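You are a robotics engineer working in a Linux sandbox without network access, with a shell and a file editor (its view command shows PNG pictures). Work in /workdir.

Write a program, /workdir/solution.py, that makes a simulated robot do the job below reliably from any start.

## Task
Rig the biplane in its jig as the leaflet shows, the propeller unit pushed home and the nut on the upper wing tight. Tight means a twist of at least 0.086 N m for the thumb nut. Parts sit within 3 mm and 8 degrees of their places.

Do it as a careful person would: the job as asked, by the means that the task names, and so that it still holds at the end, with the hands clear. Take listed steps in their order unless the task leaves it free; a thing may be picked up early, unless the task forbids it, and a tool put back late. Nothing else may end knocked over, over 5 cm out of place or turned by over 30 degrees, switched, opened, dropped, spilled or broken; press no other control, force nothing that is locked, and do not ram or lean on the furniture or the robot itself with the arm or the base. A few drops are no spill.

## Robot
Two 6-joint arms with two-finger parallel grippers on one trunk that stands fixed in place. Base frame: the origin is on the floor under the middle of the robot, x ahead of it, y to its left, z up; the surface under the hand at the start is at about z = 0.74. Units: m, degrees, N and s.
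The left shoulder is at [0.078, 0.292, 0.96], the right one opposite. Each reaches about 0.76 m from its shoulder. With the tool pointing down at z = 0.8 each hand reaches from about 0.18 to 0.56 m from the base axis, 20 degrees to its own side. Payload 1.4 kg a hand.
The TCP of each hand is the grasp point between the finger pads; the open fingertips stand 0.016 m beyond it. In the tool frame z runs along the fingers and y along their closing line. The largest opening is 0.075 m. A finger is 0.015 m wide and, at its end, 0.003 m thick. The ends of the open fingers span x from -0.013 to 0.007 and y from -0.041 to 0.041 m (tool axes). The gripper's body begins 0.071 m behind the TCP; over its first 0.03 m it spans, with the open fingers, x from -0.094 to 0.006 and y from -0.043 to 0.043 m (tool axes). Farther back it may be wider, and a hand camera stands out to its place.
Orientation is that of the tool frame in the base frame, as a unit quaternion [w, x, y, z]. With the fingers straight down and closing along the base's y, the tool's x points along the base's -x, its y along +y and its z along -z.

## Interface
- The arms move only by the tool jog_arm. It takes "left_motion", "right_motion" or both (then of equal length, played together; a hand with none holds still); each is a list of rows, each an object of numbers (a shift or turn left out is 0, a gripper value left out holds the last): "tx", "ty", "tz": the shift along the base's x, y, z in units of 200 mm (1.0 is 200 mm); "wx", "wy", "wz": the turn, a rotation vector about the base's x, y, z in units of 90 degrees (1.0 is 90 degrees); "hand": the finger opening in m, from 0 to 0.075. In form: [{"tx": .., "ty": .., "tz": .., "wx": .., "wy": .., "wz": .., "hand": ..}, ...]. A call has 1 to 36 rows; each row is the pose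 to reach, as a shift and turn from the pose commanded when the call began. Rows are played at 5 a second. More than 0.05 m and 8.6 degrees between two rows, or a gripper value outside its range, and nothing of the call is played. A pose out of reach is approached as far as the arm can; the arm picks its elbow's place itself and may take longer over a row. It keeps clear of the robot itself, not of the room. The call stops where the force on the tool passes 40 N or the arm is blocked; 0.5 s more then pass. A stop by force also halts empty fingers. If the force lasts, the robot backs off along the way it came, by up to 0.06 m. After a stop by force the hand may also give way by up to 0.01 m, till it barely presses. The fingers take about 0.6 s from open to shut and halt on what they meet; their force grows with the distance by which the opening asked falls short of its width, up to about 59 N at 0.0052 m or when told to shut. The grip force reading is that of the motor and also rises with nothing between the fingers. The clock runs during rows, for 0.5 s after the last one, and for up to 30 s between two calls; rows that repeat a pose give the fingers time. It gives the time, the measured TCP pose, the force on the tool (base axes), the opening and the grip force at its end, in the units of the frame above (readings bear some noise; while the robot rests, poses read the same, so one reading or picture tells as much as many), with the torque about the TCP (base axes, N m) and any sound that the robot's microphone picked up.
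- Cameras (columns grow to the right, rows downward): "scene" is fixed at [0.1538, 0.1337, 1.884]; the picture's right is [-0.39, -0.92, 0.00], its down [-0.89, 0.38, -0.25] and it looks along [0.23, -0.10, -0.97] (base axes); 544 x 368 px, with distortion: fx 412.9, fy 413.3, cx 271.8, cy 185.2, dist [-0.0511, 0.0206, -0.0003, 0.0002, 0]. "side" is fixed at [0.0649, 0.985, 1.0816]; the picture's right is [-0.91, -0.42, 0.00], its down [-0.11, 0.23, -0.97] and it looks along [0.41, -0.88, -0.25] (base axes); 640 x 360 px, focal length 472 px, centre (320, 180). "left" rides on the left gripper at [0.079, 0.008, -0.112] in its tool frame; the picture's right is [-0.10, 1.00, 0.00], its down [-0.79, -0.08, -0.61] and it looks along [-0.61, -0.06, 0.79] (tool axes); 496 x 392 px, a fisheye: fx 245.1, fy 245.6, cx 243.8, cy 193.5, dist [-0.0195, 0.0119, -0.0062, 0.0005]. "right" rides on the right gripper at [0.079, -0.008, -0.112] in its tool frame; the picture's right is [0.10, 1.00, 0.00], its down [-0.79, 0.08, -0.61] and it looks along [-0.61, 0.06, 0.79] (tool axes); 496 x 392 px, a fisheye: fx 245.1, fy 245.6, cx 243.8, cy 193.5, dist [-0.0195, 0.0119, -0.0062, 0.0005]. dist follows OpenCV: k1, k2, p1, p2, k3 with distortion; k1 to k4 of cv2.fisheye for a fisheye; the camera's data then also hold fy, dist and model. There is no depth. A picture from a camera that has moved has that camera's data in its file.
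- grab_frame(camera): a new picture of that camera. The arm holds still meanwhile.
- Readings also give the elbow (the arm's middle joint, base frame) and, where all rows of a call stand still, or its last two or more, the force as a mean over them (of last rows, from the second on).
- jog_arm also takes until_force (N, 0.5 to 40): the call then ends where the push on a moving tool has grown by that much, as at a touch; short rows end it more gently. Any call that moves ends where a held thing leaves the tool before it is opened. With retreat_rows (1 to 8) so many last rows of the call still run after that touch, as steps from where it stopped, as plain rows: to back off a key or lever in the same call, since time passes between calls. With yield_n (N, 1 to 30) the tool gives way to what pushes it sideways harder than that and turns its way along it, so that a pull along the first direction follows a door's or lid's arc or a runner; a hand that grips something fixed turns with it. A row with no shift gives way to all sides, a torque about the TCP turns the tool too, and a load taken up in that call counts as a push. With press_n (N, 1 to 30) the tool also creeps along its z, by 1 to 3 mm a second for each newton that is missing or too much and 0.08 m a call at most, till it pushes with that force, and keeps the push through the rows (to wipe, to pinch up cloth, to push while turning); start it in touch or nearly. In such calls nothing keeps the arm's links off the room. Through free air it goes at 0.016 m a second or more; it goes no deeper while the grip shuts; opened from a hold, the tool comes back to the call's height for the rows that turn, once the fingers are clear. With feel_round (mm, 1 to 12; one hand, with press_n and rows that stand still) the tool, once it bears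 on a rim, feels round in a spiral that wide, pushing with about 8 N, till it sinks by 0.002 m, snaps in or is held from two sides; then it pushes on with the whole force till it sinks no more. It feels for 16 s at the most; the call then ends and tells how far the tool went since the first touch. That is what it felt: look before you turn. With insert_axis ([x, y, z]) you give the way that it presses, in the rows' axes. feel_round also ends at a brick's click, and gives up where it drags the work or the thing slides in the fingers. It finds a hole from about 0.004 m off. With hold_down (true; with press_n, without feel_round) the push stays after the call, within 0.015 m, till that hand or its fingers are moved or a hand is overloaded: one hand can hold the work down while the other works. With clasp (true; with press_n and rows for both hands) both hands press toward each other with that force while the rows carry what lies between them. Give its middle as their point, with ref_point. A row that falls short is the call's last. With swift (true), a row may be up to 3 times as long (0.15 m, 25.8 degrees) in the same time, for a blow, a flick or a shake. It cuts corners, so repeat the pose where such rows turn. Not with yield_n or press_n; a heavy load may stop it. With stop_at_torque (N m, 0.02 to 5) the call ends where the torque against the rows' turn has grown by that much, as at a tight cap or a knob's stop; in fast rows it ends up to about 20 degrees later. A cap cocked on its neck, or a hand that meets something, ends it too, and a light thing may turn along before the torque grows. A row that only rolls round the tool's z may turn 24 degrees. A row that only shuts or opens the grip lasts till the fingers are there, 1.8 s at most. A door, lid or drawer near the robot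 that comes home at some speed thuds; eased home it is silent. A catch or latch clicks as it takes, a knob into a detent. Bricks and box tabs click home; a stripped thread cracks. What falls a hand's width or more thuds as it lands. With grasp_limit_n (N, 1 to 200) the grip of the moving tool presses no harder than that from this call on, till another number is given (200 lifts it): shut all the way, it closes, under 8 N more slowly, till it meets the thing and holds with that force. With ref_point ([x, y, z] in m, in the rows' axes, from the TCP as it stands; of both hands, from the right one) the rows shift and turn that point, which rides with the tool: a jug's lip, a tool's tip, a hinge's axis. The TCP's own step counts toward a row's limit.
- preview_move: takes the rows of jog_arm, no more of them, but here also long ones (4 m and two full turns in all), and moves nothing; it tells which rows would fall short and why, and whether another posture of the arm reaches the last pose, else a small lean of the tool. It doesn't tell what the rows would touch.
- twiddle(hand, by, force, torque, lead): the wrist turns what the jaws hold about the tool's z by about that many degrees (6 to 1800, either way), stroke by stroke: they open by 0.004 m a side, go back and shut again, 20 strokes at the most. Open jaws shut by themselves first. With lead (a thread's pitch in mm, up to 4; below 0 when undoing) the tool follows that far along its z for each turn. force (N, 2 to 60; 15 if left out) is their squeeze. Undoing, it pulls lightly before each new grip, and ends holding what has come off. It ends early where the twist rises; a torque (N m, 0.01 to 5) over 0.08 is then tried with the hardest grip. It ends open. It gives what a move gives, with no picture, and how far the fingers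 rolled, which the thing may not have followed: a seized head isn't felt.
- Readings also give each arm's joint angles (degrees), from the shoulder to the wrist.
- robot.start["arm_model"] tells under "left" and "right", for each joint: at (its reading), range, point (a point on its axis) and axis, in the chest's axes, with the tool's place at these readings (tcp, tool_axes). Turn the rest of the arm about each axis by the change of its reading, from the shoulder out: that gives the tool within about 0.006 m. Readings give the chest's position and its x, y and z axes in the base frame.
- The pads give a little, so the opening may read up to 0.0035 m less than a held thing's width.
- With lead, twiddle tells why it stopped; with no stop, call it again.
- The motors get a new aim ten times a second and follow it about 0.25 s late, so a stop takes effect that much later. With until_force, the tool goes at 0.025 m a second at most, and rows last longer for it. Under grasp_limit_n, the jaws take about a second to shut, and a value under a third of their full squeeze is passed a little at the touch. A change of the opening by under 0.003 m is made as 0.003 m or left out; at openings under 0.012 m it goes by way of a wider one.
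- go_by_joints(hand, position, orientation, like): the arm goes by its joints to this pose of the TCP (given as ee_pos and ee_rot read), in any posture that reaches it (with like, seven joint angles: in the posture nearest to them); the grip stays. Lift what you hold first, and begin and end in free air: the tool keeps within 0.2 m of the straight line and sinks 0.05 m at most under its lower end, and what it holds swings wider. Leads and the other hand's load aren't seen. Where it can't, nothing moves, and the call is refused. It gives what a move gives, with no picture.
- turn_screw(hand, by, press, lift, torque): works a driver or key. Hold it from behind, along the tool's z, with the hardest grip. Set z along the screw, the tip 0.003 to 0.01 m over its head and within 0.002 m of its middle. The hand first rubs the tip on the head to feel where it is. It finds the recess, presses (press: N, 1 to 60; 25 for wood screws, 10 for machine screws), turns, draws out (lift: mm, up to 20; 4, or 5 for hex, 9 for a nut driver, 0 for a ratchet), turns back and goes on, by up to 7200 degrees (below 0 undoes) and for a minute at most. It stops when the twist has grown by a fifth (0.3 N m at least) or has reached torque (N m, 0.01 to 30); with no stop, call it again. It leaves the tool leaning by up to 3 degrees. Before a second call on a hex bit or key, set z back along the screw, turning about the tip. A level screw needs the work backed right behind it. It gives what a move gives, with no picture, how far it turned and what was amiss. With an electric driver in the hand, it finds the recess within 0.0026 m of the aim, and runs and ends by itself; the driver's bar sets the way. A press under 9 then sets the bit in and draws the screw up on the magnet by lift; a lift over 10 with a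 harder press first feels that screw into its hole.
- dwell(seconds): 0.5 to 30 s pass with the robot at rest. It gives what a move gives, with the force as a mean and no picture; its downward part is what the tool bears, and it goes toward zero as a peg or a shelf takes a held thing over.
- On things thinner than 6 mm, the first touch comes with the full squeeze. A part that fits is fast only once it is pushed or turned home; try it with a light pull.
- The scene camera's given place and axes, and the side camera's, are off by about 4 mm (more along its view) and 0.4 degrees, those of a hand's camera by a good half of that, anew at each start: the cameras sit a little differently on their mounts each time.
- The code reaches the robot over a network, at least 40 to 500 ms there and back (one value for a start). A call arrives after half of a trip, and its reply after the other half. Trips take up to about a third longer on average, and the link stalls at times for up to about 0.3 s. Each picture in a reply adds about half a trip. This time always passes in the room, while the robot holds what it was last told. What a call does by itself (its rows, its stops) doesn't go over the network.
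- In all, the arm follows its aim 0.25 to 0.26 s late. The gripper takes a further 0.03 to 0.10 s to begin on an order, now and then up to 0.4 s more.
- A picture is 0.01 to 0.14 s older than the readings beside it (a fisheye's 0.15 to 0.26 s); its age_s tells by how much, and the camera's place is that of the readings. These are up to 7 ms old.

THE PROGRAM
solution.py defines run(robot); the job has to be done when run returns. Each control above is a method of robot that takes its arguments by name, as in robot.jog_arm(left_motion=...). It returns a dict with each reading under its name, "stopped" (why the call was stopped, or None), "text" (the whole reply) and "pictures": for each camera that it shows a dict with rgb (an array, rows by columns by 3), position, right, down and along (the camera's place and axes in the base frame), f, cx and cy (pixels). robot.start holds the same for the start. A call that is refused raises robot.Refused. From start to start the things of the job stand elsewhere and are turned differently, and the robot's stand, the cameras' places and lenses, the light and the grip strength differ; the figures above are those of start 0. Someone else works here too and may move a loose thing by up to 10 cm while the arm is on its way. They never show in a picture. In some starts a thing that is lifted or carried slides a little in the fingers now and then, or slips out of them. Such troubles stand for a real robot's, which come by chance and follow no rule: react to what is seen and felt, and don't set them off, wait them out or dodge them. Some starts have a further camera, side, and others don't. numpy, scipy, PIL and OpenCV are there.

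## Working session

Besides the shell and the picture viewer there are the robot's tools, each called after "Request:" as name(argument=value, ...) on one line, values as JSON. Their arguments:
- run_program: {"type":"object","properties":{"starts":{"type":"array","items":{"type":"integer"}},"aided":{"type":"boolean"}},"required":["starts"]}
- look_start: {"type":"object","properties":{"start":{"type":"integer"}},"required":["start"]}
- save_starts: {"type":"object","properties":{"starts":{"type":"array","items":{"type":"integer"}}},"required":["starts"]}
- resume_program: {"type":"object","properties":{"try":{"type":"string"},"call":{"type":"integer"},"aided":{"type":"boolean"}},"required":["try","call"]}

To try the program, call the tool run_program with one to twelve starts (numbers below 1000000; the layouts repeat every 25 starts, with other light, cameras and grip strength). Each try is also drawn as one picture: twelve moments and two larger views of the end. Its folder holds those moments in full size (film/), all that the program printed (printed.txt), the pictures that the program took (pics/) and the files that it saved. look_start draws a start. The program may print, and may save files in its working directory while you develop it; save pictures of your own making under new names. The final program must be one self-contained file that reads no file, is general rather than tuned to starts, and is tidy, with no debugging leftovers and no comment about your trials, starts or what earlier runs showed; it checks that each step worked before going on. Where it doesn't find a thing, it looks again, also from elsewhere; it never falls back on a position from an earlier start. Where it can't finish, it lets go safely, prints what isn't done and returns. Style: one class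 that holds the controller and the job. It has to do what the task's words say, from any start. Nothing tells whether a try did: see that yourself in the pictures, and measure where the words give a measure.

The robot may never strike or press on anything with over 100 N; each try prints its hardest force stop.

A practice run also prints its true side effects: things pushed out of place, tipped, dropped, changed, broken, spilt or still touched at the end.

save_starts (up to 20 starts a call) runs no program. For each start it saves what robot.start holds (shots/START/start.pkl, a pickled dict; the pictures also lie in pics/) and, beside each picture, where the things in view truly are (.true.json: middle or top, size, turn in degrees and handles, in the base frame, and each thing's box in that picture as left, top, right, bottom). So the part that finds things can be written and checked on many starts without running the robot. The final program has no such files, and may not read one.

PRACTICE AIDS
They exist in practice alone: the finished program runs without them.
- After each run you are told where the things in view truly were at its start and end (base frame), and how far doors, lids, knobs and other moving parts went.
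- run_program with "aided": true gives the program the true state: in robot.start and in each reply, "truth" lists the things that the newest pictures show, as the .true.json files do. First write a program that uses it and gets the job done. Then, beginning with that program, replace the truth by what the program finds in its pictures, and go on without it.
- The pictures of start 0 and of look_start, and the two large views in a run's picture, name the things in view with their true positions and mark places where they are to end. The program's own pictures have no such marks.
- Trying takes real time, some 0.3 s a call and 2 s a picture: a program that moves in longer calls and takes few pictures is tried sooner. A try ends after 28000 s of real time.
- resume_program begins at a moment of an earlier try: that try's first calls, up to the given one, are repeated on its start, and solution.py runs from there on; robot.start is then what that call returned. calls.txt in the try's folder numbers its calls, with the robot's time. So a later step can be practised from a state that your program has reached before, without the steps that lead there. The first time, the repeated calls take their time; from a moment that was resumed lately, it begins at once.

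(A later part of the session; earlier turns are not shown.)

```bash
cd /workdir; cat src/d_kit.py; cat src/e_sense.py
```

```text
# --------------------------------------------------------------------- kit

# Where the things are laid out, in mm from the jig, and how loosely (mm, degrees).
FIXTURES = dict(
    jig=(jig, (0, 0, 0), 8, 1), bench=(bench, (0, 0, 0), 8, 1), rack=(rack, (-70, 305, 0), 8, 1), stand=(stand, (13, -215, 0), 8, 1),
    tray=(tray, (72, -365, 0), 8, 1), leaflet=(leaflet, (245, -20, 0), 25, 3))


def site(centre, spread, yaw, width, slant=0, cost=0, count=2, roll=0):
    """Where a part can be gripped (mm), how the closing line is turned from y and how far it may slant about y (degrees)."""
    return centre, spread, yaw, count, width, slant, cost, roll


def part(model, paint, ups, sites, symmetry=(Z, 1, False), slack=0, holder=None, home=None):
    """A part: the ways it lies, its grips, its symmetry (axis, count, whether it flips), the tilt that it shrugs off, its holder."""
    return Bag(model=model, paint=paint, ups=ups, sites=sites, symmetry=symmetry, slack=slack, holder=holder, home=home)


def seat(on, at, depth, keys, way=-Z, slack=0, play=0.35, rest=0.8, gate=None, short=0, seesaw=()):
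    """A part's seat: on what and where it is, how deep the way in goes, the points that have to meet their mates, the tilt
    that it bears, how well they have to be lined up, how far short of home it should be and has to be when it is let go and
    how far short the hand aims (mm) and, if a push there tips the plane, the pivot and two corners of each patch where that
    can be stopped."""
    return Bag(on=on, at=np.array(at) * MM, depth=depth * MM, keys=np.array(keys) * MM, way=way, slack=slack, play=play * MM,
               rest=rest * MM, gate=(gate or depth - 2) * MM, short=short * MM, seesaw=np.array(seesaw) * MM)


WING_SITES = [site((0, 0, 2), (0, 85, 0), 90, 52, 12)] * 3 + [site((0, 0, 3.3), (0, 85, 0), 90, 52, cost=1)]
STRUT_SITES = [site((0, 0, 47), (3, 0, 8), 0, 3)] * 2 + [site((0, 0, 32), (2, 0, 8), 0, 3, cost=0.5), site((0, 0, 10), (2, 0, 4), 0, 3),
                                                          site((0, 0, 33), (0, 3, 6), 90, 12, cost=3)]
PARTS = {
    "lower wing": part(lower_wing, "red", [Z, -Z], WING_SITES, holder="rack", home=(0, 0, 14.8)),
    "fuselage": part(fuselage, "blue", [(-0.203, 0, 0.979), Z, (0, 0.94, 0.3), (0, -0.94, 0.3)],
                     [site((-5, 0, 18), (40, 0, 6), 0, 26)] * 3 + [site((97, 0, 18), (22, 0, 3), 0, 15.6, cost=2)], slack=12),
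    "tailplane": part(tailplane, "red", [Z, -Z], [site((0, 0, 1.5), (0, 16, 0), 90, 38, 10), site((0, 0, 3.3), (0, 14, 0), 90, 38, cost=1)] * 2
                      + [site((3, i * 38, 1.5), (6, 8, 0), 0, 3, roll=k * 90) for i in BOTH for k in BOTH],
                      holder="rack", home=(162, 0, 14.8)),
    "fin": part(fin, "cream", [Y, -Y], [site((4, 0, 35), (7, 0, 9), 0, 3)] * 2
                + [site((0, 0, 10), (2, 0, 5), 0, 3), site((5, 0, 27), (0, 3, 5), 90, 28.5, 13, 3)],
                holder="tray", home=(0, -36, 5)),
    "propeller": part(propeller, "orange", [Z, -Z], [site((-10, 0, 1), (4, 0, 5), 0, 22), site((-11, 0, 4), (2, 0, 2), 0, 22)], (X, 2, False), 12),
    "pylon": part(pylon, "birch", [Z, Y, X], [site((0, 0, 11), (10, 0, 7), 0, 12), site((0, 0, 11), (0, 3, 7), 90, 34, cost=1),
                                              site((0, 0, 11), (8, 2, 0), 0, 22, cost=1, roll=90)], (Z, 2, True), 14),
    "left strut": part(strut, "walnut", [Y], STRUT_SITES, (Z, 2, False), holder="tray", home=(0, 36, 5)),
    "right strut": part(strut, "walnut", [Y], STRUT_SITES, (Z, 2, False), holder="tray", home=(0, 0, 5)),
    "upper wing": part(upper_wing, "cream", [Z, -Z], WING_SITES, holder="rack", home=(82, 0, 14.8)),
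    "nut": part(nut, "yellow", [Z, Y, -Z], [site((0, 0, 8.2), (0, 0, 3), 0, 19.6, count=120)] * 3 + [site((0, 0, 6.4), (2, 2, 0), 0, 12.8, 0, 1, 120, 90)],
                (Z, 120, False), 25),
}
TAIL_SEESAW = [(80, 0, 10), (-48, -3, 28), (38, 3, 28)]
WING_SEESAW = np.array([(-2, 60, 0), (-16, -70, 4), (16, -25, 4), (-42, -6, 32), (-30, 6, 32), (26, -6, 32), (38, 6, 32),
                        (-20.5, 112, 0), (-20, 128, 0), (-18, 131, 0), (14, 132.5, 0)])
SEATS = {
    "lower wing": seat("jig", (0, 0, 44.8), 7.8, [(-12, -55, 0), (-12, 55, 0)]),
    "fuselage": seat("lower wing", (0, 0, 4), 5, [(-26, 0, -5), (60, 0, 5)]),
    "tailplane": seat("fuselage", (116, 0, 24), 4.2, [(-13, 0, 0), (13, 0, 0)], slack=3, seesaw=TAIL_SEESAW),
    "fin": seat("fuselage", (116, 0, 14.7), 12.3, [(-6, 0, 0), (6, 0, 0)], gate=7, seesaw=TAIL_SEESAW),
    "propeller": seat("fuselage", (-57.9, 0, 12.4), 14, [(14, -6, 0), (14, 6, 0)], X, play=0.6, rest=4.5, gate=9, short=1.5),
    "pylon": seat("fuselage", (-4, 0, 28), 35, [(-9, 0, 0), (9, 0, 0)]),
    "left strut": seat("lower wing", (-2, 96, 0), 11, [(-7, 0, 0), (7, 0, 0)], seesaw=WING_SEESAW),
    "right strut": seat("lower wing", (-2, -96, 0), 11, [(-7, 0, 0), (7, 0, 0)], seesaw=WING_SEESAW * (1, -1, 1)),
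    "upper wing": seat("fuselage", (-4, 0, 50), 13, [(-9, 0, 0), (9, 0, 0), (0, -60, 0), (0, 60, 0)]),
    "nut": seat("fuselage", (-13, 0, 58.8), 4.2, [(0, 0, 0)]),
}
# The two parts that carry all others, and the parts that are locked in by a later one.
PLANE = ("lower wing", "fuselage")
LOCKS = {"fuselage": "upper wing", "tailplane": "fin", "pylon": "upper wing", "left strut": "upper wing", "right strut": "upper wing", "upper wing": "nut"}
# The parts whose outlines look much the same however they lie.
PLAIN = ("nut", "pylon")
TABLE, OPEN, SQUEEZE, PASS, TRIES = 0.74, 0.075, 30, 2, 3
SPINNER, PAD = -34 * MM * X, 8 * MM * Z
# The nut's seat is where its thread takes; from there it is turned down onto the wing.
THREAD, NUT_GRIP, NUT_OPENING, STROKE = 4.8 * MM, 5.8 * MM * Z, 0.032, 110 * DEG
PARKED = np.array([25, -25, 30, 80, 0, 0]) * DEG
DRIFT = np.array([0.08, 0.08, 0.1, 0.2, 0.2, 0.2]) * DEG


def mismatch(seen, expected):
    """How badly tones seen fit tones expected, allowing for light and shade."""
    miss = seen - expected
    return (norm(chroma(miss)) / (0.13 + 0.22 * norm(chroma(expected))))**2 + (miss.mean(-1) / 0.55)**2


def relief(hit, own):
    """The share of the light and shade on some rendered pixels that the lie and paint of their faces explain."""
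    inner = cv2.erode(own.reshape(hit.grid).astype(np.uint8), np.ones((3, 3), np.uint8), borderValue=0).ravel() > 0 if own.any() else own
    if inner.sum() < 20:
        return 0
    causes = np.nan_to_num(np.c_[hit.normal, tone(hit.colour).mean(1)]).reshape(hit.grid + (4,))
    causes, shades = cv2.GaussianBlur(causes, (0, 0), 0.7).reshape(-1, 4)[inner], hit.seen[inner, :2].mean(1)
    causes, shades = causes - causes.mean(0), shades - shades.mean()
    return 1 - (shades - causes @ np.linalg.lstsq(causes, shades, rcond=None)[0]).var() / (shades.var() + 1e-9)


class Rigger:
    """The controller of both arms and the job."""

    def __init__(self, robot):
        self.robot, self.rng = robot, np.random.default_rng(0)
        self.nodes, self.state, self.covariance = {}, np.zeros(0), np.zeros((0, 0))
        self.shapes = {name: build(entry[0]()) for name, entry in FIXTURES.items()}
        self.shapes.update({name: build(part.model(), 5) for name, part in PARTS.items()})
        self.pieces = [Bag(link=link, jaw=jaw, shape=build(solids, spacing)) for link, jaw, spacing, solids in robot_pieces()]
        self.present, self.fitted, self.unsure, self.arms = [], [], set(), {}
        self.surveyed = self.tight = False
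        start = robot.start
        self.lenses = {camera: lens_of(start["pictures"][camera]) for camera in HANDS + ("scene",)}
        self.add_node("scene", None, camera_pose(start["pictures"]["scene"]), six((5, 5, 10), 0.5))
        for hand in HANDS:
            shoulder = np.add(start["chest position"], start["arm_model"][hand]["point"][0] * (X + Y))
            self.add_node(hand + " base", None, pose(shoulder), six(12, 1))
            errors = self.add_states(np.r_[np.array([1, 1.5, 1.5, 3, 3, 3, 0.01, 0.05, 0.1, 0.3, 0.4, 0.4]) * DEG, DRIFT])
            self.state[errors][6:12] = np.array([0, 0.05, 0.1, 0.6, 0.7, 0.5]) * DEG
            self.arms[hand] = Bag(base=pose(shoulder), errors=errors, q=None, command=None, width=OPEN, opening=OPEN, load=None,
                                  grip=None, friction=FRICTION.copy(), pulses=np.array([PULSE, PULSE]), offset=np.zeros(3))
            mount = inverse(self.read_pose(start, hand)) @ camera_pose(start["pictures"][hand])
            self.add_node(hand, hand + " tool", mount, six(1.8, 0.22))
        self.note(start)
        for name in self.shapes:
            self.add_node(name, None, pose(), six(1, 1))

    # ---- what is believed

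    def add_states(self, sigmas):
        span = slice(len(self.state), len(self.state) + len(sigmas))
        self.state = np.r_[self.state, 0 * sigmas]
        self.covariance = np.pad(self.covariance, (0, len(sigmas)))
        self.covariance[span, span] = np.diag(sigmas**2)
        return span

    def learn(self, before, rows, misses, weights):
        """A step of the filter's iterated update.  Gives the covariance that it would leave."""
        weighted = rows.T * weights
        learnt = np.linalg.solve(np.eye(len(before)) + self.covariance @ weighted @ rows, self.covariance)
        self.state = before + learnt @ weighted @ (misses + rows @ (self.state - before))
        return (learnt + learnt.T) / 2

    def add_node(self, name, parent, anchor, sigmas):
        self.nodes[name] = Bag(parent=parent, anchor=anchor, span=self.add_states(sigmas))

    def put(self, name, place, sigmas, parent=None):
        """Starts anew with the belief that a thing is at a pose, lying still or riding with a parent."""
        node = self.nodes[name]
        node.parent, node.anchor = parent, place if parent is None else inverse(self.where(parent)) @ place
        self.state[node.span], self.covariance[node.span], self.covariance[:, node.span] = 0, 0, 0
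        self.loosen(name, sigmas)
        if name not in self.present:
            self.present.append(name)

    def loosen(self, name, sigmas):
        """Allows for a thing having shifted and turned about its middle, or about the pads that hold it."""
        node = self.nodes[name]
        middle = node.anchor[:3, :3] @ self.shapes[name].middle if name in self.shapes else np.zeros(3)
        root = lever(node.anchor[:3, 3] - PAD if name in self.held() else -middle) * sigmas
        self.covariance[node.span, node.span] += root @ root.T

    def forget(self, name):
        if name in self.present:
            self.present.remove(name)

    def held(self):
        return [arm.load for arm in self.arms.values()]

    def holder(self, name):
        return next((hand for hand, arm in self.arms.items() if arm.load == name), None)

    def riders(self, *names):
        """Some things and all that is fitted on them."""
        on_top = [other for other in self.fitted if self.nodes[other].parent in names]
        return list(names) + (self.riders(*on_top) if on_top else [])

    def flex(self, hand, q):
        """How far the links truly are from the motors' angles."""
        offset, sag, drift = self.state[self.arms[hand].errors].reshape(3, 6)
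        return offset + drift + sag * weight_torques(links(np.eye(4), q + offset))

    def frames(self, hand, q=None):
        q = self.arms[hand].q if q is None else q
        return links(self.where(hand + " base"), q + self.flex(hand, q))

    def reach(self, hand, tools):
        """The motors' angles that truly bring the tool to poses."""
        q = joints_for(self.where(hand + " base"), tools)
        return q - self.flex(hand, q - self.state[self.arms[hand].errors][:6])

    def where(self, name):
        if name.endswith(" tool"):
            return self.frames(name.split()[0])[6]
        node = self.nodes[name]
        own = shifted(node.anchor, self.state[node.span])
        return own if node.parent is None else self.where(node.parent) @ own

    def slopes(self, name):
        """How a thing shifts and turns about the origin with the filter's state."""
        if name is None:
            return np.zeros((6, len(self.state)))
        if name.endswith(" tool"):
            hand = name.split()[0]
            frames, out = self.frames(hand), self.slopes(hand + " base")
            twists = screws(frames)
            out[:, self.arms[hand].errors] = np.hstack([twists, twists * weight_torques(frames), twists])
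            return out
        node = self.nodes[name]
        out, axes = self.slopes(node.parent), np.eye(3) if node.parent is None else self.where(node.parent)[:3, :3]
        out[:, node.span] = lever(-self.where(name)[:3, 3]) @ np.kron(np.eye(2), axes)
        return out

    def middle(self, name):
        return apply(self.where(name), self.shapes[name].middle)

    def doubt(self, name, reference="jig", covariance=None):
        """By how much a thing or a tool may be off from where it is believed to be beside another."""
        point, radius = (self.middle(name), self.shapes[name].radius) if name in self.shapes else (self.where(name)[:3, 3], 0.03)
        slopes = np.r_[1, 1, 1, [0.6 * radius] * 3][:, None] * (lever(point) @ (self.slopes(name) - self.slopes(reference)))
        return np.sqrt(np.trace(slopes @ (self.covariance if covariance is None else covariance) @ slopes.T))

    @staticmethod
    def read_pose(reply, hand):
        return pose(reply[hand + "_ee_pos"], Rotation.from_quat(np.roll(reply[hand + "_ee_rot"], -1)).as_rotvec())

    def note(self, reply):
        """Takes in the readings of a reply."""
        for hand, arm in self.arms.items():
            q = (np.delete(reply[hand + "_joint angles"], 2) - [0, 0, 90, 0, 90, 0]) * JOINT_SIGNS[hand] * DEG
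            frames, weights = links(arm.base, q), 1 / six(0.1, 0.05)
            system = np.vstack([weights[:, None] * (lever(frames[6, :3, 3]) @ screws(frames)), np.eye(6) / (0.035 * DEG)])
            misses = np.r_[weights * difference(self.read_pose(reply, hand), frames[6]), np.zeros(6)]
            self.assume(hand, q + np.linalg.lstsq(system, misses, rcond=None)[0])
            arm.width, (arm.bias, arm.band) = reply[hand + "_gripper_width"], self.friction(hand, arm.q)

    def friction(self, hand, q):
        """The middles and half widths of the joints' dead bands at postures."""
        torques = np.abs(weight_torques(links(np.eye(4), q)))
        return [own + growth * torques for own, growth in zip(self.arms[hand].friction, LOAD_FRICTION)]

    def assume(self, hand, q):
        """Has the arm at these angles; what was learnt about its last posture fades with the way."""
        arm = self.arms[hand]
        way = 0 if arm.q is None else norm(q - arm.q)
        arm.q, drift = q, slice(arm.errors.stop - 6, arm.errors.stop)
        kept = np.exp(-way / 0.8 - 0.1 * min(way / (0.1 * DEG), 1)**2)
        self.state[drift] *= kept
        self.covariance[drift] *= kept
        self.covariance[:, drift] *= kept
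        self.covariance[drift, drift] += np.diag(DRIFT**2) * (1 - kept**2)
< truncated lines 246-269 >
...f edge_rows(self, camera, edges):
        """The edge points' pixels as now believed, and how they move along their normals with the state."""
        groups = [(edges.body == i, self.present[i]) for i in np.unique(edges.body)]
        points = np.zeros_like(edges.point)
        for k, name in groups:
            points[k] = apply(self.where(name), edges.point[k])
        pixels, slopes = edge_slopes(self.lenses[camera], self.where(camera), points, edges.normal)
        rows, eye = np.zeros((len(points), len(self.state))), self.slopes(camera)
        for k, name in groups:
            rows[k] = slopes[k] @ (self.slopes(name) - eye)
        return pixels, slopes, rows

    def edge_noise(self, camera, edges, sigma=0.5):
        return (sigma**2 + (0.3 * MM * self.lenses[camera].focal[0] / edges.depth)**2) / edges.weight

    def shoot(self, camera):
        """Takes a picture; again, with new readings, if the arm has crept on since the last ones."""
        arm = self.arms.get(camera)
        for _ in range(3):
            picture = self.robot.grab_frame(camera=camera)["pictures"][camera]
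            if not arm:
                break
            before, offset = arm.q, (links(arm.base, arm.q)[6] @ self.nodes[camera].anchor)[:3, 3] - picture["position"]
            if norm(offset - arm.offset) < 1.5 * MM:
                break
            self.note(self.robot.dwell(seconds=0.5))
            if norm(arm.q - before) < 0.2 * DEG:
                arm.offset = offset
                break
        return Bag(camera=camera, lens=self.lenses[camera], image=picture["rgb"].astype(np.float32), tint=np.zeros(3), seen={})

    def render(self, shot, stride, name=None):
        """Pixels on a grid, all over the picture or round one thing, and what they are believed to show."""
        low, high = np.zeros(2), shot.lens.size
        if name:
            corners = project(shot.lens, apply(inverse(self.where(shot.camera)) @ self.where(name), self.shapes[name].corners))
            low, high = np.clip([corners.min(0), corners.max(0) + 1], 0, high)
            stride = max(stride, int(np.sqrt(np.prod(high - low) / 3000)))
        pixels = np.stack(np.meshgrid(*(np.arange(int(a), int(b), stride) for a, b in zip(low, high))), -1)
        bodies, vague = self.bodies()
        hit = cast(bodies, self.where(shot.camera), rays_of(shot.lens, pixels.reshape(-1, 2)))
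        hit.pixel, hit.grid, hit.area = pixels.reshape(-1, 2), pixels.shape[:2], stride**2
        hit.vague = np.isin(hit.body, vague) | ~in_picture(shot.lens, hit.pixel)
        hit.seen = tone(shot.image[hit.pixel[:, 1], hit.pixel[:, 0]]) - shot.tint
        return hit

    def balance(self, shot):
        """Finds the picture's brightness and colour cast."""
        hit = self.render(shot, 11)
        usable = (hit.body >= 0) & ~hit.vague
        if usable.sum() > 10:
            shot.tint = shot.tint + np.median(hit.seen[usable] - tone(hit.colour[usable]), 0)

    def fit(self, shot, names, least=0.3):
        """Fits things' edges to a picture and, if they fit well enough, learns from it.  Gives how well."""
        camera, before, covariance = shot.camera, self.state.copy(), self.covariance
        scale = 1
        for _ in range(3):
            edges = self.edges_of(camera, names, 9)
            if len(edges.depth) < 6:
                break
            _, slopes, _ = self.edge_rows(camera, edges)
            relative = self.slopes(names[0]) - self.slopes(camera)
            loose = relative @ covariance @ relative.T
            spread = scale * np.sqrt(np.mean(((slopes @ loose) * slopes).sum(1)))
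            if spread < 0.8:
                break
            step = best_step(match(shot.image, edges, int(min(3 * spread + 3, 48)), shot.tint), slopes, scale**2 * loose, self.rng)
            self.state = self.state + covariance @ relative.T @ np.linalg.solve(loose + 1e-12 * np.eye(6), step)
            if spread < 4:
                break
            scale *= 0.3
        for reach, sigmas in ((5, (2, 1.4, 1)), (3, (1, 0.7, 0.6))):
            edges = self.edges_of(camera, names, 5)
            if len(edges.depth) < 6:
                self.state = before
                return None
            match(shot.image, edges, reach, shot.tint)
            for sigma in sigmas:
                pixels, _, rows = self.edge_rows(camera, edges)
                miss, sure = choose(edges, ((pixels - edges.pixel) * edges.normal).sum(1), sigma)
                learnt = self.learn(before, rows, miss, sure / self.edge_noise(camera, edges, sigma))
        counts = np.minimum(edges.contrast / 0.4, 1) * edges.weight
        for i in np.unique(edges.body):
            k = edges.body == i
            shot.seen[self.present[i]] = Bag(count=counts[k].sum(), fit=counts[k] @ sure[k] / (counts[k].sum() + 1e-9))
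        quality = counts @ sure / (counts.sum() + 1)
        if quality >= least:
            self.covariance = learnt
        else:
            self.state = before
        return quality

    def find_fingers(self, shot):
        """Learns how a hand's camera sits from where it sees the rims of the fingers."""
        hand, before = shot.camera, self.state.copy()
        rims = np.array(FINGER_RIMS) * MM + self.arms[hand].width / 2 * Y
        rims = np.concatenate([rims, rims[:, ::-1] * [1, -1, 1]])
        points = apply(self.where(hand + " tool"), np.linspace(rims[:, :-1], rims[:, 1:], 9).reshape(9, -1, 3))
        middles = (points[1:] + points[:-1]).reshape(-1, 3) / 2
        sides = np.tile([tone(np.array(PAINTS["robot"])), [np.nan] * 3], (len(middles), 1, 1))
        for reach, sigma in ((9, 3), (6, 2), (4, 1.2), (3, 0.8)):
            ways = np.diff(project(shot.lens, apply(inverse(self.where(hand)), points)), axis=0).reshape(-1, 2)
            normals = unit(ways)[:, ::-1] * [-1, 1]
            pixels, slopes = edge_slopes(shot.lens, self.where(hand), middles, normals)
            edges = match(shot.image, Bag(pixel=pixels, normal=normals, length=8 * norm(ways), sides=sides), reach, shot.tint)
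            miss, sure = choose(edges, np.zeros(len(pixels)), sigma)
            learnt = self.learn(before, slopes @ (self.slopes(hand + " tool") - self.slopes(hand)), miss, sure / sigma**2)
        self.covariance = learnt

    def look(self, camera):
        """Takes a picture and learns from all the things that it shows."""
        shot = self.shoot(camera)
        self.balance(shot)
        parts = [name for name in self.present if name in PARTS]
        for name in parts:
            self.loosen(name, six(0.04, 0.03))
        doubts = {name: self.doubt(name) for name in self.present if name != "jig"}
        steady = ["jig"] + [name for name in doubts if doubts[name] < 1.5 * MM and name not in self.held() + ["leaflet"]]
        shot.quality = self.fit(shot, steady, 0.35)
        if shot.quality is not None and shot.quality < 0.35 and camera in HANDS:
            self.jolt(camera, 3)
            shot.quality = self.fit(shot, steady)
        self.balance(shot)
        for name in sorted(doubts, key=lambda name: name in PARTS):
            if name not in steady:
                self.fit(shot, [name], 0.4)
        for name in parts:
            if name in shot.seen and shot.seen[name].count > 8:
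                if shot.seen[name].fit < 0.35 or name in self.held():
                    self.refit(shot, name)
                if name in self.fitted and name != "nut" and not self.is_home(name, 0.5 * MM):
                    self.reseat(shot, name)
        self.unsure |= {name for name in parts if name in shot.seen and shot.seen[name].count > 12 and shot.seen[name].fit < 0.2}
        return shot

    def refit(self, shot, name):
        """Tries whether a part fits a picture clearly better if it is taken to have moved."""
        covariance, seen = self.covariance.copy(), shot.seen[name]
        least = max(1.25 * seen.fit, 0.55 if name in self.fitted and name not in PLANE else 0.38)
        sigmas = six((0.7, 0.3, 0.7), (1, 2, 1)) if name in self.held() else six(0.7, 1.5)
        for size in (1, 4.5)[:1 + (seen.fit < 0.35)]:
            self.loosen(name, size * sigmas)
            if (self.fit(shot, [name], least) or 0) >= least:
                return
        self.covariance, shot.seen[name] = covariance, seen

    def reseat(self, shot, name):
        """Takes a part to be in its seat if that fits a picture as well as the present belief."""
        state, covariance, node, seen = self.state.copy(), self.covariance.copy(), Bag(**vars(self.nodes[name])), shot.seen[name]
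        self.put(name, self.seat_of(name), six(0.4, 0.8), SEATS[name].on)
        if self.fit(shot, [name], 0) is None or shot.seen[name].fit < max(0.95 * seen.fit, 0.3):
            self.state, self.covariance, self.nodes[name], shot.seen[name] = state, covariance, node, seen
        log("reseat", name, "%.2f %.2f" % (seen.fit, shot.seen[name].fit), self.gaps(name).ravel() / MM)

    @staticmethod
    def sees(shot, name):
        """Whether a picture bears out that a thing is where it is believed to be."""
        return name in shot.seen and shot.seen[name].count > 5 and shot.seen[name].fit > 0.3

    def belie(self, shots, name):
        """Whether pictures that ought to show a thing do not."""
        return sum(shot.seen[name].count for shot in shots if name in shot.seen) > 20 and not any(self.sees(shot, name) for shot in shots)

    def evidence(self, shot, name):
        """For each of a part's paints, how much better each pixel fits it than what lies behind; and that scene."""
        self.forget(name)
        behind = self.render(shot, 2)
        expected = tone(behind.colour).reshape(behind.grid + (3,))
        seen = tone(cv2.blur(shot.image, (2, 2), anchor=(0, 0))[::2, ::2]) - shot.tint
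        usual = np.nan_to_num([mismatch(seen, np.roll(expected, (i, j), (0, 1))) for i, j in ((0, 0), (1, 0), (-1, 0), (0, 1), (0, -1))], nan=3).min(0)
        usable = ~behind.vague.reshape(behind.grid)
        return {paint: np.clip(np.minimum(usual, 6) - np.minimum(mismatch(seen, tone(0.9 * np.array(PAINTS[paint]))), 6), -4, 4) * usable
                for paint in set(self.shapes[name].paints)}, behind

    def search(self, shot, name, near=None):
        """Looks for a loose part in a picture, anywhere on the bench or near a point, in all the ways that it can lie.
        Gives whether it was found."""
        shape, part, eye = self.shapes[name], PARTS[name], self.where(shot.camera)
        believed = [self.where(name)] if self.sees(shot, name) else []
        before = self.state.copy(), self.covariance.copy(), Bag(**vars(self.nodes[name])), list(self.present)
        evidence, behind = self.evidence(shot, name)
        spots = apply(eye, rays_of(shot.lens, behind.pixel + 0.5) * behind.depth[:, None])
        odds = np.maximum(cv2.blur(evidence[part.paint], (2, 2)).ravel() - 0.8, 0)**2
        odds *= (norm(np.maximum(np.abs(spots - self.middle("bench")) - np.ptp(self.shapes["bench"].corners, axis=0) / 2, 0)) < 0.12)
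        if near is not None:
            odds *= norm(spots - near) < shape.radius + 0.06
        terrain, some = self.terrain(), self.rng.permutation(len(shape.skin))[:120]
        points, paints = shape.skin[some], shape.skin_paints[some]

        def rest(places):
            world = apply(places, points)
            places[:, 2, 3] += (np.maximum(height_at(terrain, world), TABLE) - world[..., 2]).max(1)
            return places

        def merit(places):
            pixels = np.rint(project(shot.lens, apply(inverse(eye) @ places, points)) / 2 - 0.25).astype(int)
            u, v = np.clip(pixels, 0, np.array(behind.grid[::-1]) - 1).transpose(2, 0, 1)
            return sum(evidence[paint][v[:, paints == paint], u[:, paints == paint]].sum(1) for paint in set(paints))

        choices = [self.try_pose(shot, name, place, evidence, 2) for place in believed]
        for up, tilt in itertools.product(part.ups, (0, 5)) if odds.sum() >= 4 else ():
            n = 2500
            places = turned(Z, self.rng.uniform(0, 2 * np.pi, n)) @ upright(up)
            spot, anchor = spots[self.rng.choice(len(odds), n, p=odds / odds.sum())], self.rng.choice(points[paints == part.paint], n)
            ray = eye[:3, 3] - spot
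            for _ in range(2):
                held = (places @ np.c_[anchor, np.ones(n)][..., None])[:, :3, 0]
                lift = np.clip(held[:, 2] - spot[:, 2], 0, 0.08) / ray[:, 2]
                places[:, :3, 3] += spot + lift[:, None] * ray - held
                places = rest(places)
            for size in (1, 0.6, 0.35, 0.2):
                elite = places[np.argsort(-merit(places))[:30]]
                steps = self.rng.normal(size=(360, 6)) * six((5, 5, 0), (tilt, tilt, 12)) * size
                centred = shifted(np.repeat(elite, 12, 0) @ pose(shape.middle), steps) @ pose(-shape.middle)
                places = np.concatenate([elite, rest(centred)])
            place, count = places[merit(places).argmax()], 12 if name == "nut" and not up[2] and not tilt and shot.camera in HANDS else 1
            for turn in np.arange(count) * 2 * np.pi / count:
                spun = shifted(place @ pose(shape.middle), np.r_[0 * Z, turn * Z]) @ pose(-shape.middle)
                choices.append(self.try_pose(shot, name, spun, evidence, 1 + 0.6 * tilt))
        best = max(choices, key=lambda choice: choice.merit, default=Bag(merit=0))
        self.state, self.covariance, self.nodes[name], self.present = before
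        if best.merit > 0:
            self.put(name, best.place, six(1, 2))
            self.covariance[self.nodes[name].span, self.nodes[name].span] += best.covariance
        return best.merit > 0

    def try_pose(self, shot, name, place, evidence, tilt):
        """Fits a part from a guessed pose, leaving the beliefs about all else as they are, and rates it.
        Upright poses count for more, and so do those that are given less leave to tilt."""
        span, coarse = self.nodes[name].span, max(1, norm(place[:3, 3] - self.where(shot.camera)[:3, 3]) / 0.5)
        self.put(name, place, six((3 * coarse, 3 * coarse, 0.4 * tilt), (tilt, tilt, 6)))
        state, covariance = self.state.copy(), self.covariance.copy()
        quality = self.fit(shot, [name], 0) or 0
        hit = self.render(shot, 1, name)
        own = (hit.body == self.present.index(name)) & in_picture(shot.lens, hit.pixel)
        paints, (u, v) = np.array(self.shapes[name].paints)[hit.face[own]], hit.pixel[own].T // 2
        total = sum(evidence[paint][v[paints == paint], u[paints == paint]].sum() for paint in set(paints))
        odds = (1 if place[2, 2] > 0.8 else 0.8) * (1 - 0.04 * tilt) * (0.02 + relief(hit, own)**2 if name in PLAIN and shot.camera in HANDS else 1)
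        choice = Bag(place=self.where(name), covariance=self.covariance[span, span], merit=(total - 0.4 * own.sum()) * hit.area * quality * odds)
        self.state, self.covariance = state, covariance
        return choice
```

```bash
cd /workdir; sed -n 1,330p src/g_hold.py
```

```text
    # ---- fine moves

    def slide(self, hand, goal, pace=0.3):
        """Takes the tool to a pose in a straight line."""
        start = self.where(hand + " tool")
        way = difference(goal, start)
        shares = np.linspace(0, 1, int(norm(way[:3]) / 0.01) + 2)[1:]
        path = self.reach(hand, shifted(np.tile(start, (len(shares), 1, 1)), shares[:, None] * way))
        return self.glide(hand, np.clip(path, JOINT_LOW, JOINT_HIGH), pace)

    def nudge(self, hand, step):
        """Moves joints a little, each by a short pulse beyond its friction, and learns how strong that has to be."""
        arm, ways = self.arms[hand], np.sign(step)
        before, side = arm.q, ((ways > 0).astype(int), np.arange(6))
        self.send(hand, [before + ways * arm.pulses[side] + step / PULSE_GAIN, before + step + arm.bias])
        moved = (arm.q - before) * ways
        change = 0.4 * (np.abs(step) - moved) / PULSE_GAIN + 0.15 * DEG * (moved < 0.04 * DEG)
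        arm.pulses[side] = np.clip(arm.pulses[side] + np.abs(ways) * change, 0.5 * PULSE, 1.7 * PULSE)
        self.learn_creep(hand, (arm.q - before) * (step == 0))

    def correct(self, hand, goal, weights, tolerance, joints=range(6)):
        """Nudges the joints that promise most, unless the tool is at a pose already.  The weights rate a motion about the origin."""
        arm, frames = self.arms[hand], self.frames(hand)
        miss = weights @ lever(-frames[6, :3, 3]) @ difference(goal, frames[6])
        if norm(miss) < tolerance:
            return True
        slopes, choices = weights @ screws(frames), []
        sizes = (slopes**2).sum(0)
        for used in np.array(list(itertools.product(*((0, 1) if j in joints else (0,) for j in range(6))))[1:]):
            part = slopes * used
            step = np.linalg.solve(part.T @ part + np.diag(0.03 * sizes + 1e-7), part.T @ miss)
            choices.append((norm(miss - slopes @ step)**2 + sizes @ (used * SCATTER**2 + 0.03 * step**2), step))
        step = min(choices, key=lambda choice: choice[0])[1]
        if np.abs(step).max() > 0.9 * DEG or step[1]:
            self.glide(hand, [arm.q + step], 0.3)
        else:
            self.nudge(hand, step)
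        return False

    def settle(self, hand, goal, tolerance):
        """Takes the tool to a pose in a straight line and corrects what is left."""
        self.slide(hand, goal)
        weights = np.diag([1, 1, 1, 0.03, 0.03, 0.03]) @ lever(goal[:3, 3])
        return any(self.correct(hand, goal, weights, tolerance) for _ in range(5))

    # ---- choosing grips

    def grips(self, name, u):
        """Ways to hold a part, made from numbers between -1 and 1: the tool's poses in the part's frame, and what speaks against them."""
        sites = PARTS[name].sites
        centre, spread, yaw, count, width, slant, cost, roll = (np.array(column, float)[pick(u[:, 0], len(sites))] for column in zip(*sites))
        centre, depth, tilt = (centre + u[:, 1:4] * spread) * MM, 4.5 + 8.5 * u[:, 4], u[:, 5] * slant
        aligned = turned(Z, (yaw + 360 * pick(u[:, 6], count) / count) * DEG) @ turned(X, roll * DEG) @ turned(Y, np.pi * (1 + u[:, 7]))
        turn, axis = turned(Y, tilt * DEG) @ aligned, aligned[:, :3, 1]
        tool = pose(centre) @ turn @ pose(np.c_[2 - 0.15 * depth + 3 * u[:, 8], 0 * depth, -depth] * MM)
        tip = depth + np.abs((turn[:, :3, 2] * axis).sum(1)) * width / 2
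        cost = cost + 0.5 * (u[:, 1:4]**2 * (spread > 0)).sum(1) + (tilt / 9)**2 + (np.maximum(tip - 7, 0) / 4)**2 + 0.5 * u[:, 8]**2
        return Bag(tool=tool, centre=centre, axis=axis, width=width * MM, cost=np.where(tip < 13.5, cost, np.inf))

    def graspable(self, name, grips):
        """Which grips touch their part with the pads alone, with the jaws shut on it or open, and don't reach far over a sheet."""
        drawn = apply(grips.tool @ pose(-0.027 * Z), self.pieces[0].shape.skin * (X + Z))
        good = (grips.width > 5 * MM) | ~touches(self.shapes[name], drawn, 0).any(1)
        for piece in self.pieces:
            margin = 0.3 * piece.shape.spacing
            for extra in (margin + 0.8 * MM, 0.009)[:1 + abs(piece.jaw)] if piece.link == 6 else ():
                places = grips.tool[good] @ pose(np.multiply.outer(piece.jaw * (grips.width[good] / 2 + extra), Y))
                good[good] = ~touches(self.shapes[name], apply(places, piece.shape.skin), margin).any(1)
        return good

    def may_do(self, tools, widths, hands, terrain):
        """A quick test of poses of the tool: which are in reach of their hands and keep the gripper's corners off the terrain."""
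        good = tools[:, 2, 2] < 0.3
        for piece in (piece for piece in self.pieces if piece.link == 6):
            corners = piece.shape.corners + np.multiply.outer(piece.jaw * (widths[good, None] / 2 + 0.008), Y)
            points = corners @ tools[good, :3, :3].swapaxes(1, 2) + tools[good, None, :3, 3]
            good[good] = (points[..., 2] > height_at(terrain, points) - 0.5 * MM).all(1)
        for h, hand in enumerate(HANDS):
            k = good & (hands == h)
            good[k] = joint_room(self.reach(hand, tools[k])) > 0
        return good

    def rate(self, hand, tools, widths, end):
        """What speaks against having the tool at these poses at one end of a carry; 100 or more where it can't be done."""
        q, backed, risen = (self.reach(hand, t) for t in (tools, tools @ pose(-0.03 * Z), pose(end.rise) @ tools))
        room = np.minimum(leeway(q), leeway(risen))
        cost = end.care * (np.clip(9 - room / DEG, 0, 9) / 3)**2 + 1.5 * (1 + tools[:, 2, 2]) + 3
        free = np.minimum(room, joint_room(backed)) > 0
        free[free] = self.fits(hand, q[free], end.terrain, -6 * MM, widths[free], False)
        cost += 10 * ~free
        for extra in (0, 0.016):
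            widths = np.minimum(widths + extra, OPEN)
            free[free] = self.fits(hand, q[free], end.terrain, 1 * MM, widths[free], False, 0.5 * MM)
        for before in (backed, risen)[:1 + (end.rise[2] < 0.01)]:
            free[free] = self.fits(hand, before[free], end.terrain, 3 * MM, widths[free], False)
        cost += 100 * ~free
        for margin, floor in ((3 * MM, 1.7 * MM), (6 * MM, 3 * MM)):
            free[free] = self.fits(hand, q[free], end.terrain, margin, widths[free], False, floor)
            cost -= 1.5 * free
        return cost

    def carries(self, name, hints=(), **ends):
        """Searches hands and grips that suit the start of a carry, its end or both, at any of their poses.  Gives all found, the best first.

        Hints are the numbers of carries that are known to suit the end."""
        shape, (axis, count, flips) = self.shapes[name], PARTS[name].symmetry
        pairs, idle = max([len(side.places) for side in ends.values()] + [1]), np.array([load in (None, name) for load in self.held()])
        u, found = self.rng.uniform(-1, 1, (25000, 19)), None
        if len(hints):
            u[:1500] = np.where(np.isin(np.arange(19), (10, 11, 12, 13, 14, 15)), u[:1500], self.rng.choice(hints, 1500))
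        for spread in (0.3, 0.2, 0.15, 0.1, 0.06, 0):
            c = self.grips(name, u)
            c.u, c.hand, c.pair, c.twin = u, pick(u[:, 9], 2), pick(u[:, 10], pairs), turned(axis, 2 * np.pi * pick(u[:, 11], count) / count)
            if flips:
                flipped = turned(X, np.pi * pick(u[:, 12], 2) * (abs(self.where(name)[2, 2]) < 0.9))
                c.twin = pose(shape.middle) @ c.twin @ flipped @ pose(-shape.middle)
            c.start, c.end = np.tile(self.where(name), (len(u), 1, 1)), self.target(name) @ c.twin
            c = subset(c, np.isfinite(c.cost) & idle[c.hand])
            for key, side in ends.items():
                places = side.places[c.pair % len(side.places)] @ (c.twin if key == "end" else np.eye(4))
                tilt = c.u[:, 16:19] if key == "end" else c.u[:, 13:16]
                askew = shifted(places @ pose(c.centre), np.c_[0 * tilt, tilt**3 * side.slack * DEG]) @ pose(-c.centre)
                if key == "end":
                    askew[:, 2, 3] += apply(places, shape.corners)[..., 2].min(1) - apply(askew, shape.corners)[..., 2].min(1)
                vars(c)[key], c.cost = askew, c.cost + 3 * (tilt**6).sum(1) * (side.slack > 0)
                c = subset(c, self.may_do(askew @ c.tool, c.width, c.hand, side.terrain))
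            c = subset(c, slice(3000 if found is None and len(ends) < 2 else 1000))
            c = subset(c, self.graspable(name, c))
            for (h, hand), (key, side) in itertools.product(enumerate(HANDS), ends.items()):
                k = c.hand == h
                c.cost[k] += self.rate(hand, vars(c)[key][k] @ c.tool[k], c.width[k], side)
            found = c if found is None else joined(c, found)
            found = subset(found, np.argsort(found.cost))
            if (found.cost < 2).sum() > 15 * np.sqrt(pairs):
                break
            u = self.rng.uniform(-1, 1, (6000 if (found.cost < 100).any() else 50000, 19))
            if len(found.cost):
                elite = found.u[np.argsort(found.cost + self.rng.uniform(0, 20 * spread, len(found.cost)))[:80]]
                mutants = np.clip(self.rng.choice(elite, 5000) + spread * self.rng.normal(size=(5000, 19)) * self.rng.random((5000, 1)) * 1.5, -1, 1)
                u[:5000] = np.where(self.rng.random(mutants.shape) < 0.05 + 0.5 * (np.arange(19) == 10), u[:5000], mutants)
        return subset(found, found.cost < 100)

    def varied(self, grips, count):
        """Some of the better grips of each hand, unlike each other."""
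        cells = np.c_[grips.hand, grips.tool[:, :3, 2] / 0.2, grips.tool[:, :3, 0], grips.tool[:, :3, 3] / 0.008]
        grips = subset(grips, np.unique(np.rint(cells), axis=0, return_index=True)[1])
        order = np.argsort(grips.cost + self.rng.uniform(0, 3, len(grips.cost)))
        return subset(grips, np.concatenate([order[grips.hand[order] == h][:count] for h in (0, 1)]))

    def passes(self, givers, takers):
        """What speaks against passing a part from each of some grips to each of some others, mostly how near the grippers come."""
        def skins(grips):
            return np.concatenate([apply(grips.tool @ pose(np.multiply.outer(piece.jaw * (grips.width / 2 + extra), Y)), piece.shape.skin[::2])
                                   for piece in self.pieces if piece.link == 6 for extra in (0, 0.008)[:1 + abs(piece.jaw)]], 1)

        facing = -givers.tool[:, :3, 2] @ takers.tool[:, :3, 2].T
        gaps, others = 0.02 * ((givers.hand[:, None] != takers.hand) & (-0.3 < facing) & (facing < 0.72)), skins(takers)
        for row, points in zip(gaps, skins(givers)):
            tree = cKDTree(points)
            for some in (slice(None, None, 12), slice(None)):
                k = row > 0.008
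                row[k] = np.minimum(tree.query(others[k, some], distance_upper_bound=0.02)[0], 0.02).min(1)
        return np.where(gaps > 0.008, PASS + ((0.02 - gaps) / 0.006)**2 + 5 * np.maximum(facing - 0.4, 0), np.inf)

    def meeting(self, carry):
        """A posture in which one hand can offer its part to the other for some grip, if there is one."""
        n, terrain, taker = 12000, self.terrain(), HANDS[carry.hand]
        giver, turns = OTHER[taker], Rotation.from_quat(self.rng.normal(size=(n, 4))).as_rotvec()
        places = self.where("jig") @ pose(self.rng.uniform((-0.11, -0.24, 0.1), (0.06, 0.24, 0.26), (n, 3)), turns)
        q = [self.reach(hand, tools @ pose(-back * Z))
             for hand, tools in ((giver, self.tool_for(giver, places)), (taker, places @ carry.tool)) for back in (0, 0.03)]
        room = np.min([leeway(postures) for postures in q], 0)
        costs = (np.maximum(20 - room / DEG, 0) / 4)**2 + 10 * places[:, 2, 3] + 20 * height_at(terrain, places[:, :3, 3], 0.03)
        k = np.flatnonzero(room > 6 * DEG)
        k = k[np.argsort(costs[k])][:80]
        k = k[self.fits(giver, q[0][k], terrain, 0.02) & self.fits(giver, q[1][k], terrain, 0.02) & self.fits(taker, q[3][k], terrain, 0.02)]
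        return next((q[0][i] for i in k[:8] if self.apart(taker, q[3][[i]], 0.012, q[0][i], min(carry.width + 0.016, OPEN))[0]), None)

    def relay(self, name, start, end):
        """Plans to pass a part from hand to hand, once or twice, till the grip suits its seat.  Gives the next step, if any."""
        lasts, middles = self.varied(self.carries(name, end=end), 50), self.varied(self.carries(name), 200)
        middles.cost += (self.passes(middles, lasts) + lasts.cost).min(1, initial=np.inf)
        onward, giver = joined(lasts, middles), self.holder(name)
        if not giver:
            firsts = self.varied(self.carries(name, start=start), 60)
            totals = firsts.cost + (self.passes(firsts, onward) + onward.cost).min(1, initial=np.inf)
            return [Bag(**vars(subset(firsts, i)), total=totals[i], goal="hand") for i in np.argsort(totals)[:1] if totals[i] < 100]
        held = Bag(hand=np.array([HANDS.index(giver)]), width=np.array([self.arms[giver].width]), tool=self.tool_for(giver, pose())[None])
        totals = self.passes(held, onward)[0] + onward.cost
        for i in np.argsort(totals)[:min((totals < 100).sum(), 60)]:
            carry = Bag(**vars(subset(onward, i)), total=totals[i], goal="seat" if i < len(lasts.cost) else "hand")
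            carry.meeting = self.meeting(carry)
            if carry.meeting is not None:
                return [carry]
        return []

    def stopovers(self, name, terrain):
        """Places where a part can wait for another grip: upright or, if it isn't upright now, also on its sides."""
        part = PARTS[name]
        sides = [up for up in part.ups if np.dot(up, part.ups[0]) < 0.5 and self.where(name)[2, :3] @ part.ups[0] < 0.5]
        return np.concatenate([self.spots(name, terrain, up)[:60 // (1 + len(sides))] for up in part.ups[:1] + sides])

    def spots(self, name, terrain, up):
        """Free places on the bench or the rack where a part can lie with some side up."""
        n, shape, standing = 4000, self.shapes[name], upright(up)
        points = apply(standing, shape.skin)
        feet = points[points[:, 2] < points[:, 2].min() + 1.5 * MM]
        spots = self.rng.uniform((-0.14, -0.45, 0), (0.2, 0.3, 0), (n, 3)) - points[:, 2].min() * Z
        places = self.where("jig") @ pose(spots, self.rng.uniform(-np.pi, np.pi, (n, 1)) * Z)
        soles, level = apply(places, feet), self.where("bench")[2, 3]
        around = np.stack([height_at(terrain, soles + 0.007 * step) for step in (X, -X, Y, -Y)], -1) - level
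        on_bench = apply(inverse(self.where("bench")), soles)[..., 0].min(1) > self.shapes["bench"].corners[:, 0].min() + 0.014
        good = on_bench & (np.ptp(around, axis=2).max(1) < 1.5 * MM) & (around.min((1, 2)) > -2 * MM) & (around.max((1, 2)) < 6.5 * MM)
        places, lift = places[good], around[good].max((1, 2))
        places[:, 2, 3] += lift
        body = apply(places, points)
        clear = (np.maximum(body[..., 2] - 2 * MM, (level + lift + 1.5 * MM)[:, None]) > height_at(terrain, body, 0.014)).all(1)
        places = (places[clear] @ standing)[:60]
        if PARTS[name].holder == "rack":
            spots = self.rng.uniform((0, -8, 14.8), (170, 8, 14.8), (200, 3)) * MM
            racked = self.where("rack") @ pose(spots, self.rng.normal(size=(200, 1)) * 5 * DEG * Z)
            body = apply(racked, shape.skin)
            places = np.concatenate([racked[(height_at(terrain, body, 0.01) < body[..., 2] + 1.5 * MM).all(1)][:30], places[:10]])
        return places

    def seat_of(self, name):
        on = SEATS[name].on
        return (self.where(on) if on in self.fitted + ["jig"] or name in self.fitted else self.seat_of(on)) @ pose(SEATS[name].at)

    def target(self, name):
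        """Where a hand is to take a part: to its seat or just short of it."""
        return self.seat_of(name) @ pose(-SEATS[name].short * SEATS[name].way)

    def in_the_way(self, name, of):
        """Whether a part lies where another is to go."""
        points, there = apply(self.where(name), self.shapes[name].skin), apply(self.seat_of(of), self.shapes[of].skin)
        gaps, nearest = cKDTree(there[:, :2]).query(points[:, :2])
        return ((gaps < 0.03) & (points[:, 2] > there[nearest, 2] - 0.022)).any()

    def plan(self, name, early=False):
        """Chooses a carry that takes a part to its seat or else to a spot or a hand from where that can be done.

        Early, it reckons with the parts that are to be fitted before this one."""
        part, seat, goal = PARTS[name], SEATS[name], self.target(name)
        first = [other for other in list(PARTS)[:list(PARTS).index(name)] if other not in self.fitted and early]
        seated = [(self.shapes[other], self.seat_of(other)) for other in first]
        now, later = self.terrain(name), self.terrain(name, *first, extra=seated)

        def end(places, terrain, slack=part.slack, rise=0.025 * Z, care=0.4):
            return Bag(places=places.reshape(-1, 4, 4), terrain=terrain, slack=slack, rise=rise, care=care)

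        last = end(goal, later, seat.slack, -goal[:3, :3] @ seat.way * (seat.depth + 0.012), 1)
        hints, choices = () if part.holder else self.carries(name, end=last).u[:300], []
        if not self.holder(name) and not any(self.in_the_way(name, other) for other in first):
            direct = self.carries(name, hints, start=end(self.where(name), later), end=last)
            choices += [Bag(**vars(subset(direct, 0)), total=direct.cost[0], goal="seat")] if len(direct.cost) else []
        if choices and choices[0].total < 6:
            return choices[0]
        if part.holder:
            for good_enough in (9, 11, 100):
                choices += self.relay(name, end(self.where(name), now), last)
                if any(choice.total < good_enough for choice in choices):
                    break
        elif not self.holder(name) and len(spots := self.stopovers(name, self.terrain(name, extra=seated))):
            onward = 40 + 3 * norm(rotvec(spots @ inverse(goal)))
            ups = self.carries(name, hints, start=end(spots, later), end=last)
            np.minimum.at(onward, ups.pair, ups.cost)
            for good in (np.flatnonzero(onward < onward.min() + 4), np.arange(len(spots))):
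                downs = self.carries(name, start=end(self.where(name), now), end=end(spots[good], now))
                if len(downs.cost):
                    totals = 0.6 * downs.cost + onward[good[downs.pair]] + 2
                    choices.append(Bag(**vars(subset(downs, totals.argmin())), total=totals.min(), goal="spot"))
                    break
        return min(choices, key=lambda choice: choice.total, default=None)

    # ---- holding

    def take(self, name, carry):
        """Grips a part and lifts it, or takes it from the other hand.  Gives whether it is in the hand."""
        hand, giver, way_out = HANDS[carry.hand], self.holder(name), self.way_out(name)
        arm, grip, opening = self.arms[hand], inverse(self.where(name)) @ carry.start @ carry.tool, min(carry.width + 0.016, OPEN)
        if not self.clear(giver or hand) or giver and not self.travel(giver, carry.meeting):
            return False
        if giver:
            self.look(giver)
        if not self.travel(hand, self.reach(hand, self.where(name) @ grip @ pose(-0.03 * Z)), opening):
            return False
        for back, tolerance in ((0.016, 2 * MM), (0, 1.2 * MM)):
            seen, goal = self.sees(self.look(hand), name) or giver, self.where(name) @ grip @ pose(-back * Z)
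            if not seen or not self.settle(hand, goal, tolerance) and norm(difference(goal, self.where(hand + " tool"))[:3]) > 3 * tolerance:
                self.withdraw(hand)
                return False
        self.look(hand)
        if giver:
            self.arms[giver].load = None
        self.send(hand, [arm.command] * 7, 0, grasp_limit_n=SQUEEZE)
        if not max(carry.width - 0.006, 0.0003) < arm.width < carry.width + 0.004:
            if giver:
                self.arms[giver].load = name
            self.withdraw(hand, opening)
            self.loosen(name, six(3, 5))
            return False
        tool = self.where(hand + " tool")
        held = inverse(tool) @ self.where(name)
        centre, askew = apply(held, carry.centre), np.cross(held[:3, :3] @ carry.axis, carry.tool[:3, :3].T @ carry.axis)
        end = inverse(self.where("jig") if carry.goal == "spot" else self.target(name)) @ carry.end @ inverse(carry.twin)
        arm.load, arm.grip = name, Bag(width=arm.width, open=opening, end=end, tries=TRIES * (carry.goal == "seat"))
        self.put(name, tool @ pose(centre * (X + Z), askew) @ pose(-centre) @ held @ inverse(carry.twin), six(1, 2), hand + " tool")
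        if giver:
            self.withdraw(giver, self.arms[giver].grip.open)
            self.look(giver)
        else:
            for shift in way_out:
                self.lift(hand, shift)
        self.look(hand)
        return True

    def withdraw(self, hand, opening=None, aside=0 * X):
        """Opens the jaws, if asked to, and draws the hand back along its fingers, with a shift aside."""
        if opening:
            self.send(hand, [self.arms[hand].q + self.arms[hand].bias] * 3, opening)
        self.slide(hand, pose(aside) @ self.where(hand + " tool") @ pose(-0.03 * Z))

    def tool_for(self, hand, place):
        """The pose of the tool that has the part which it holds at a pose."""
        return place @ inverse(self.where(self.arms[hand].load)) @ self.where(hand + " tool")

    def let_go(self, hand, sigmas):
        """Opens the jaws and draws back from the part, which may settle by so much, and away from any blades."""
```

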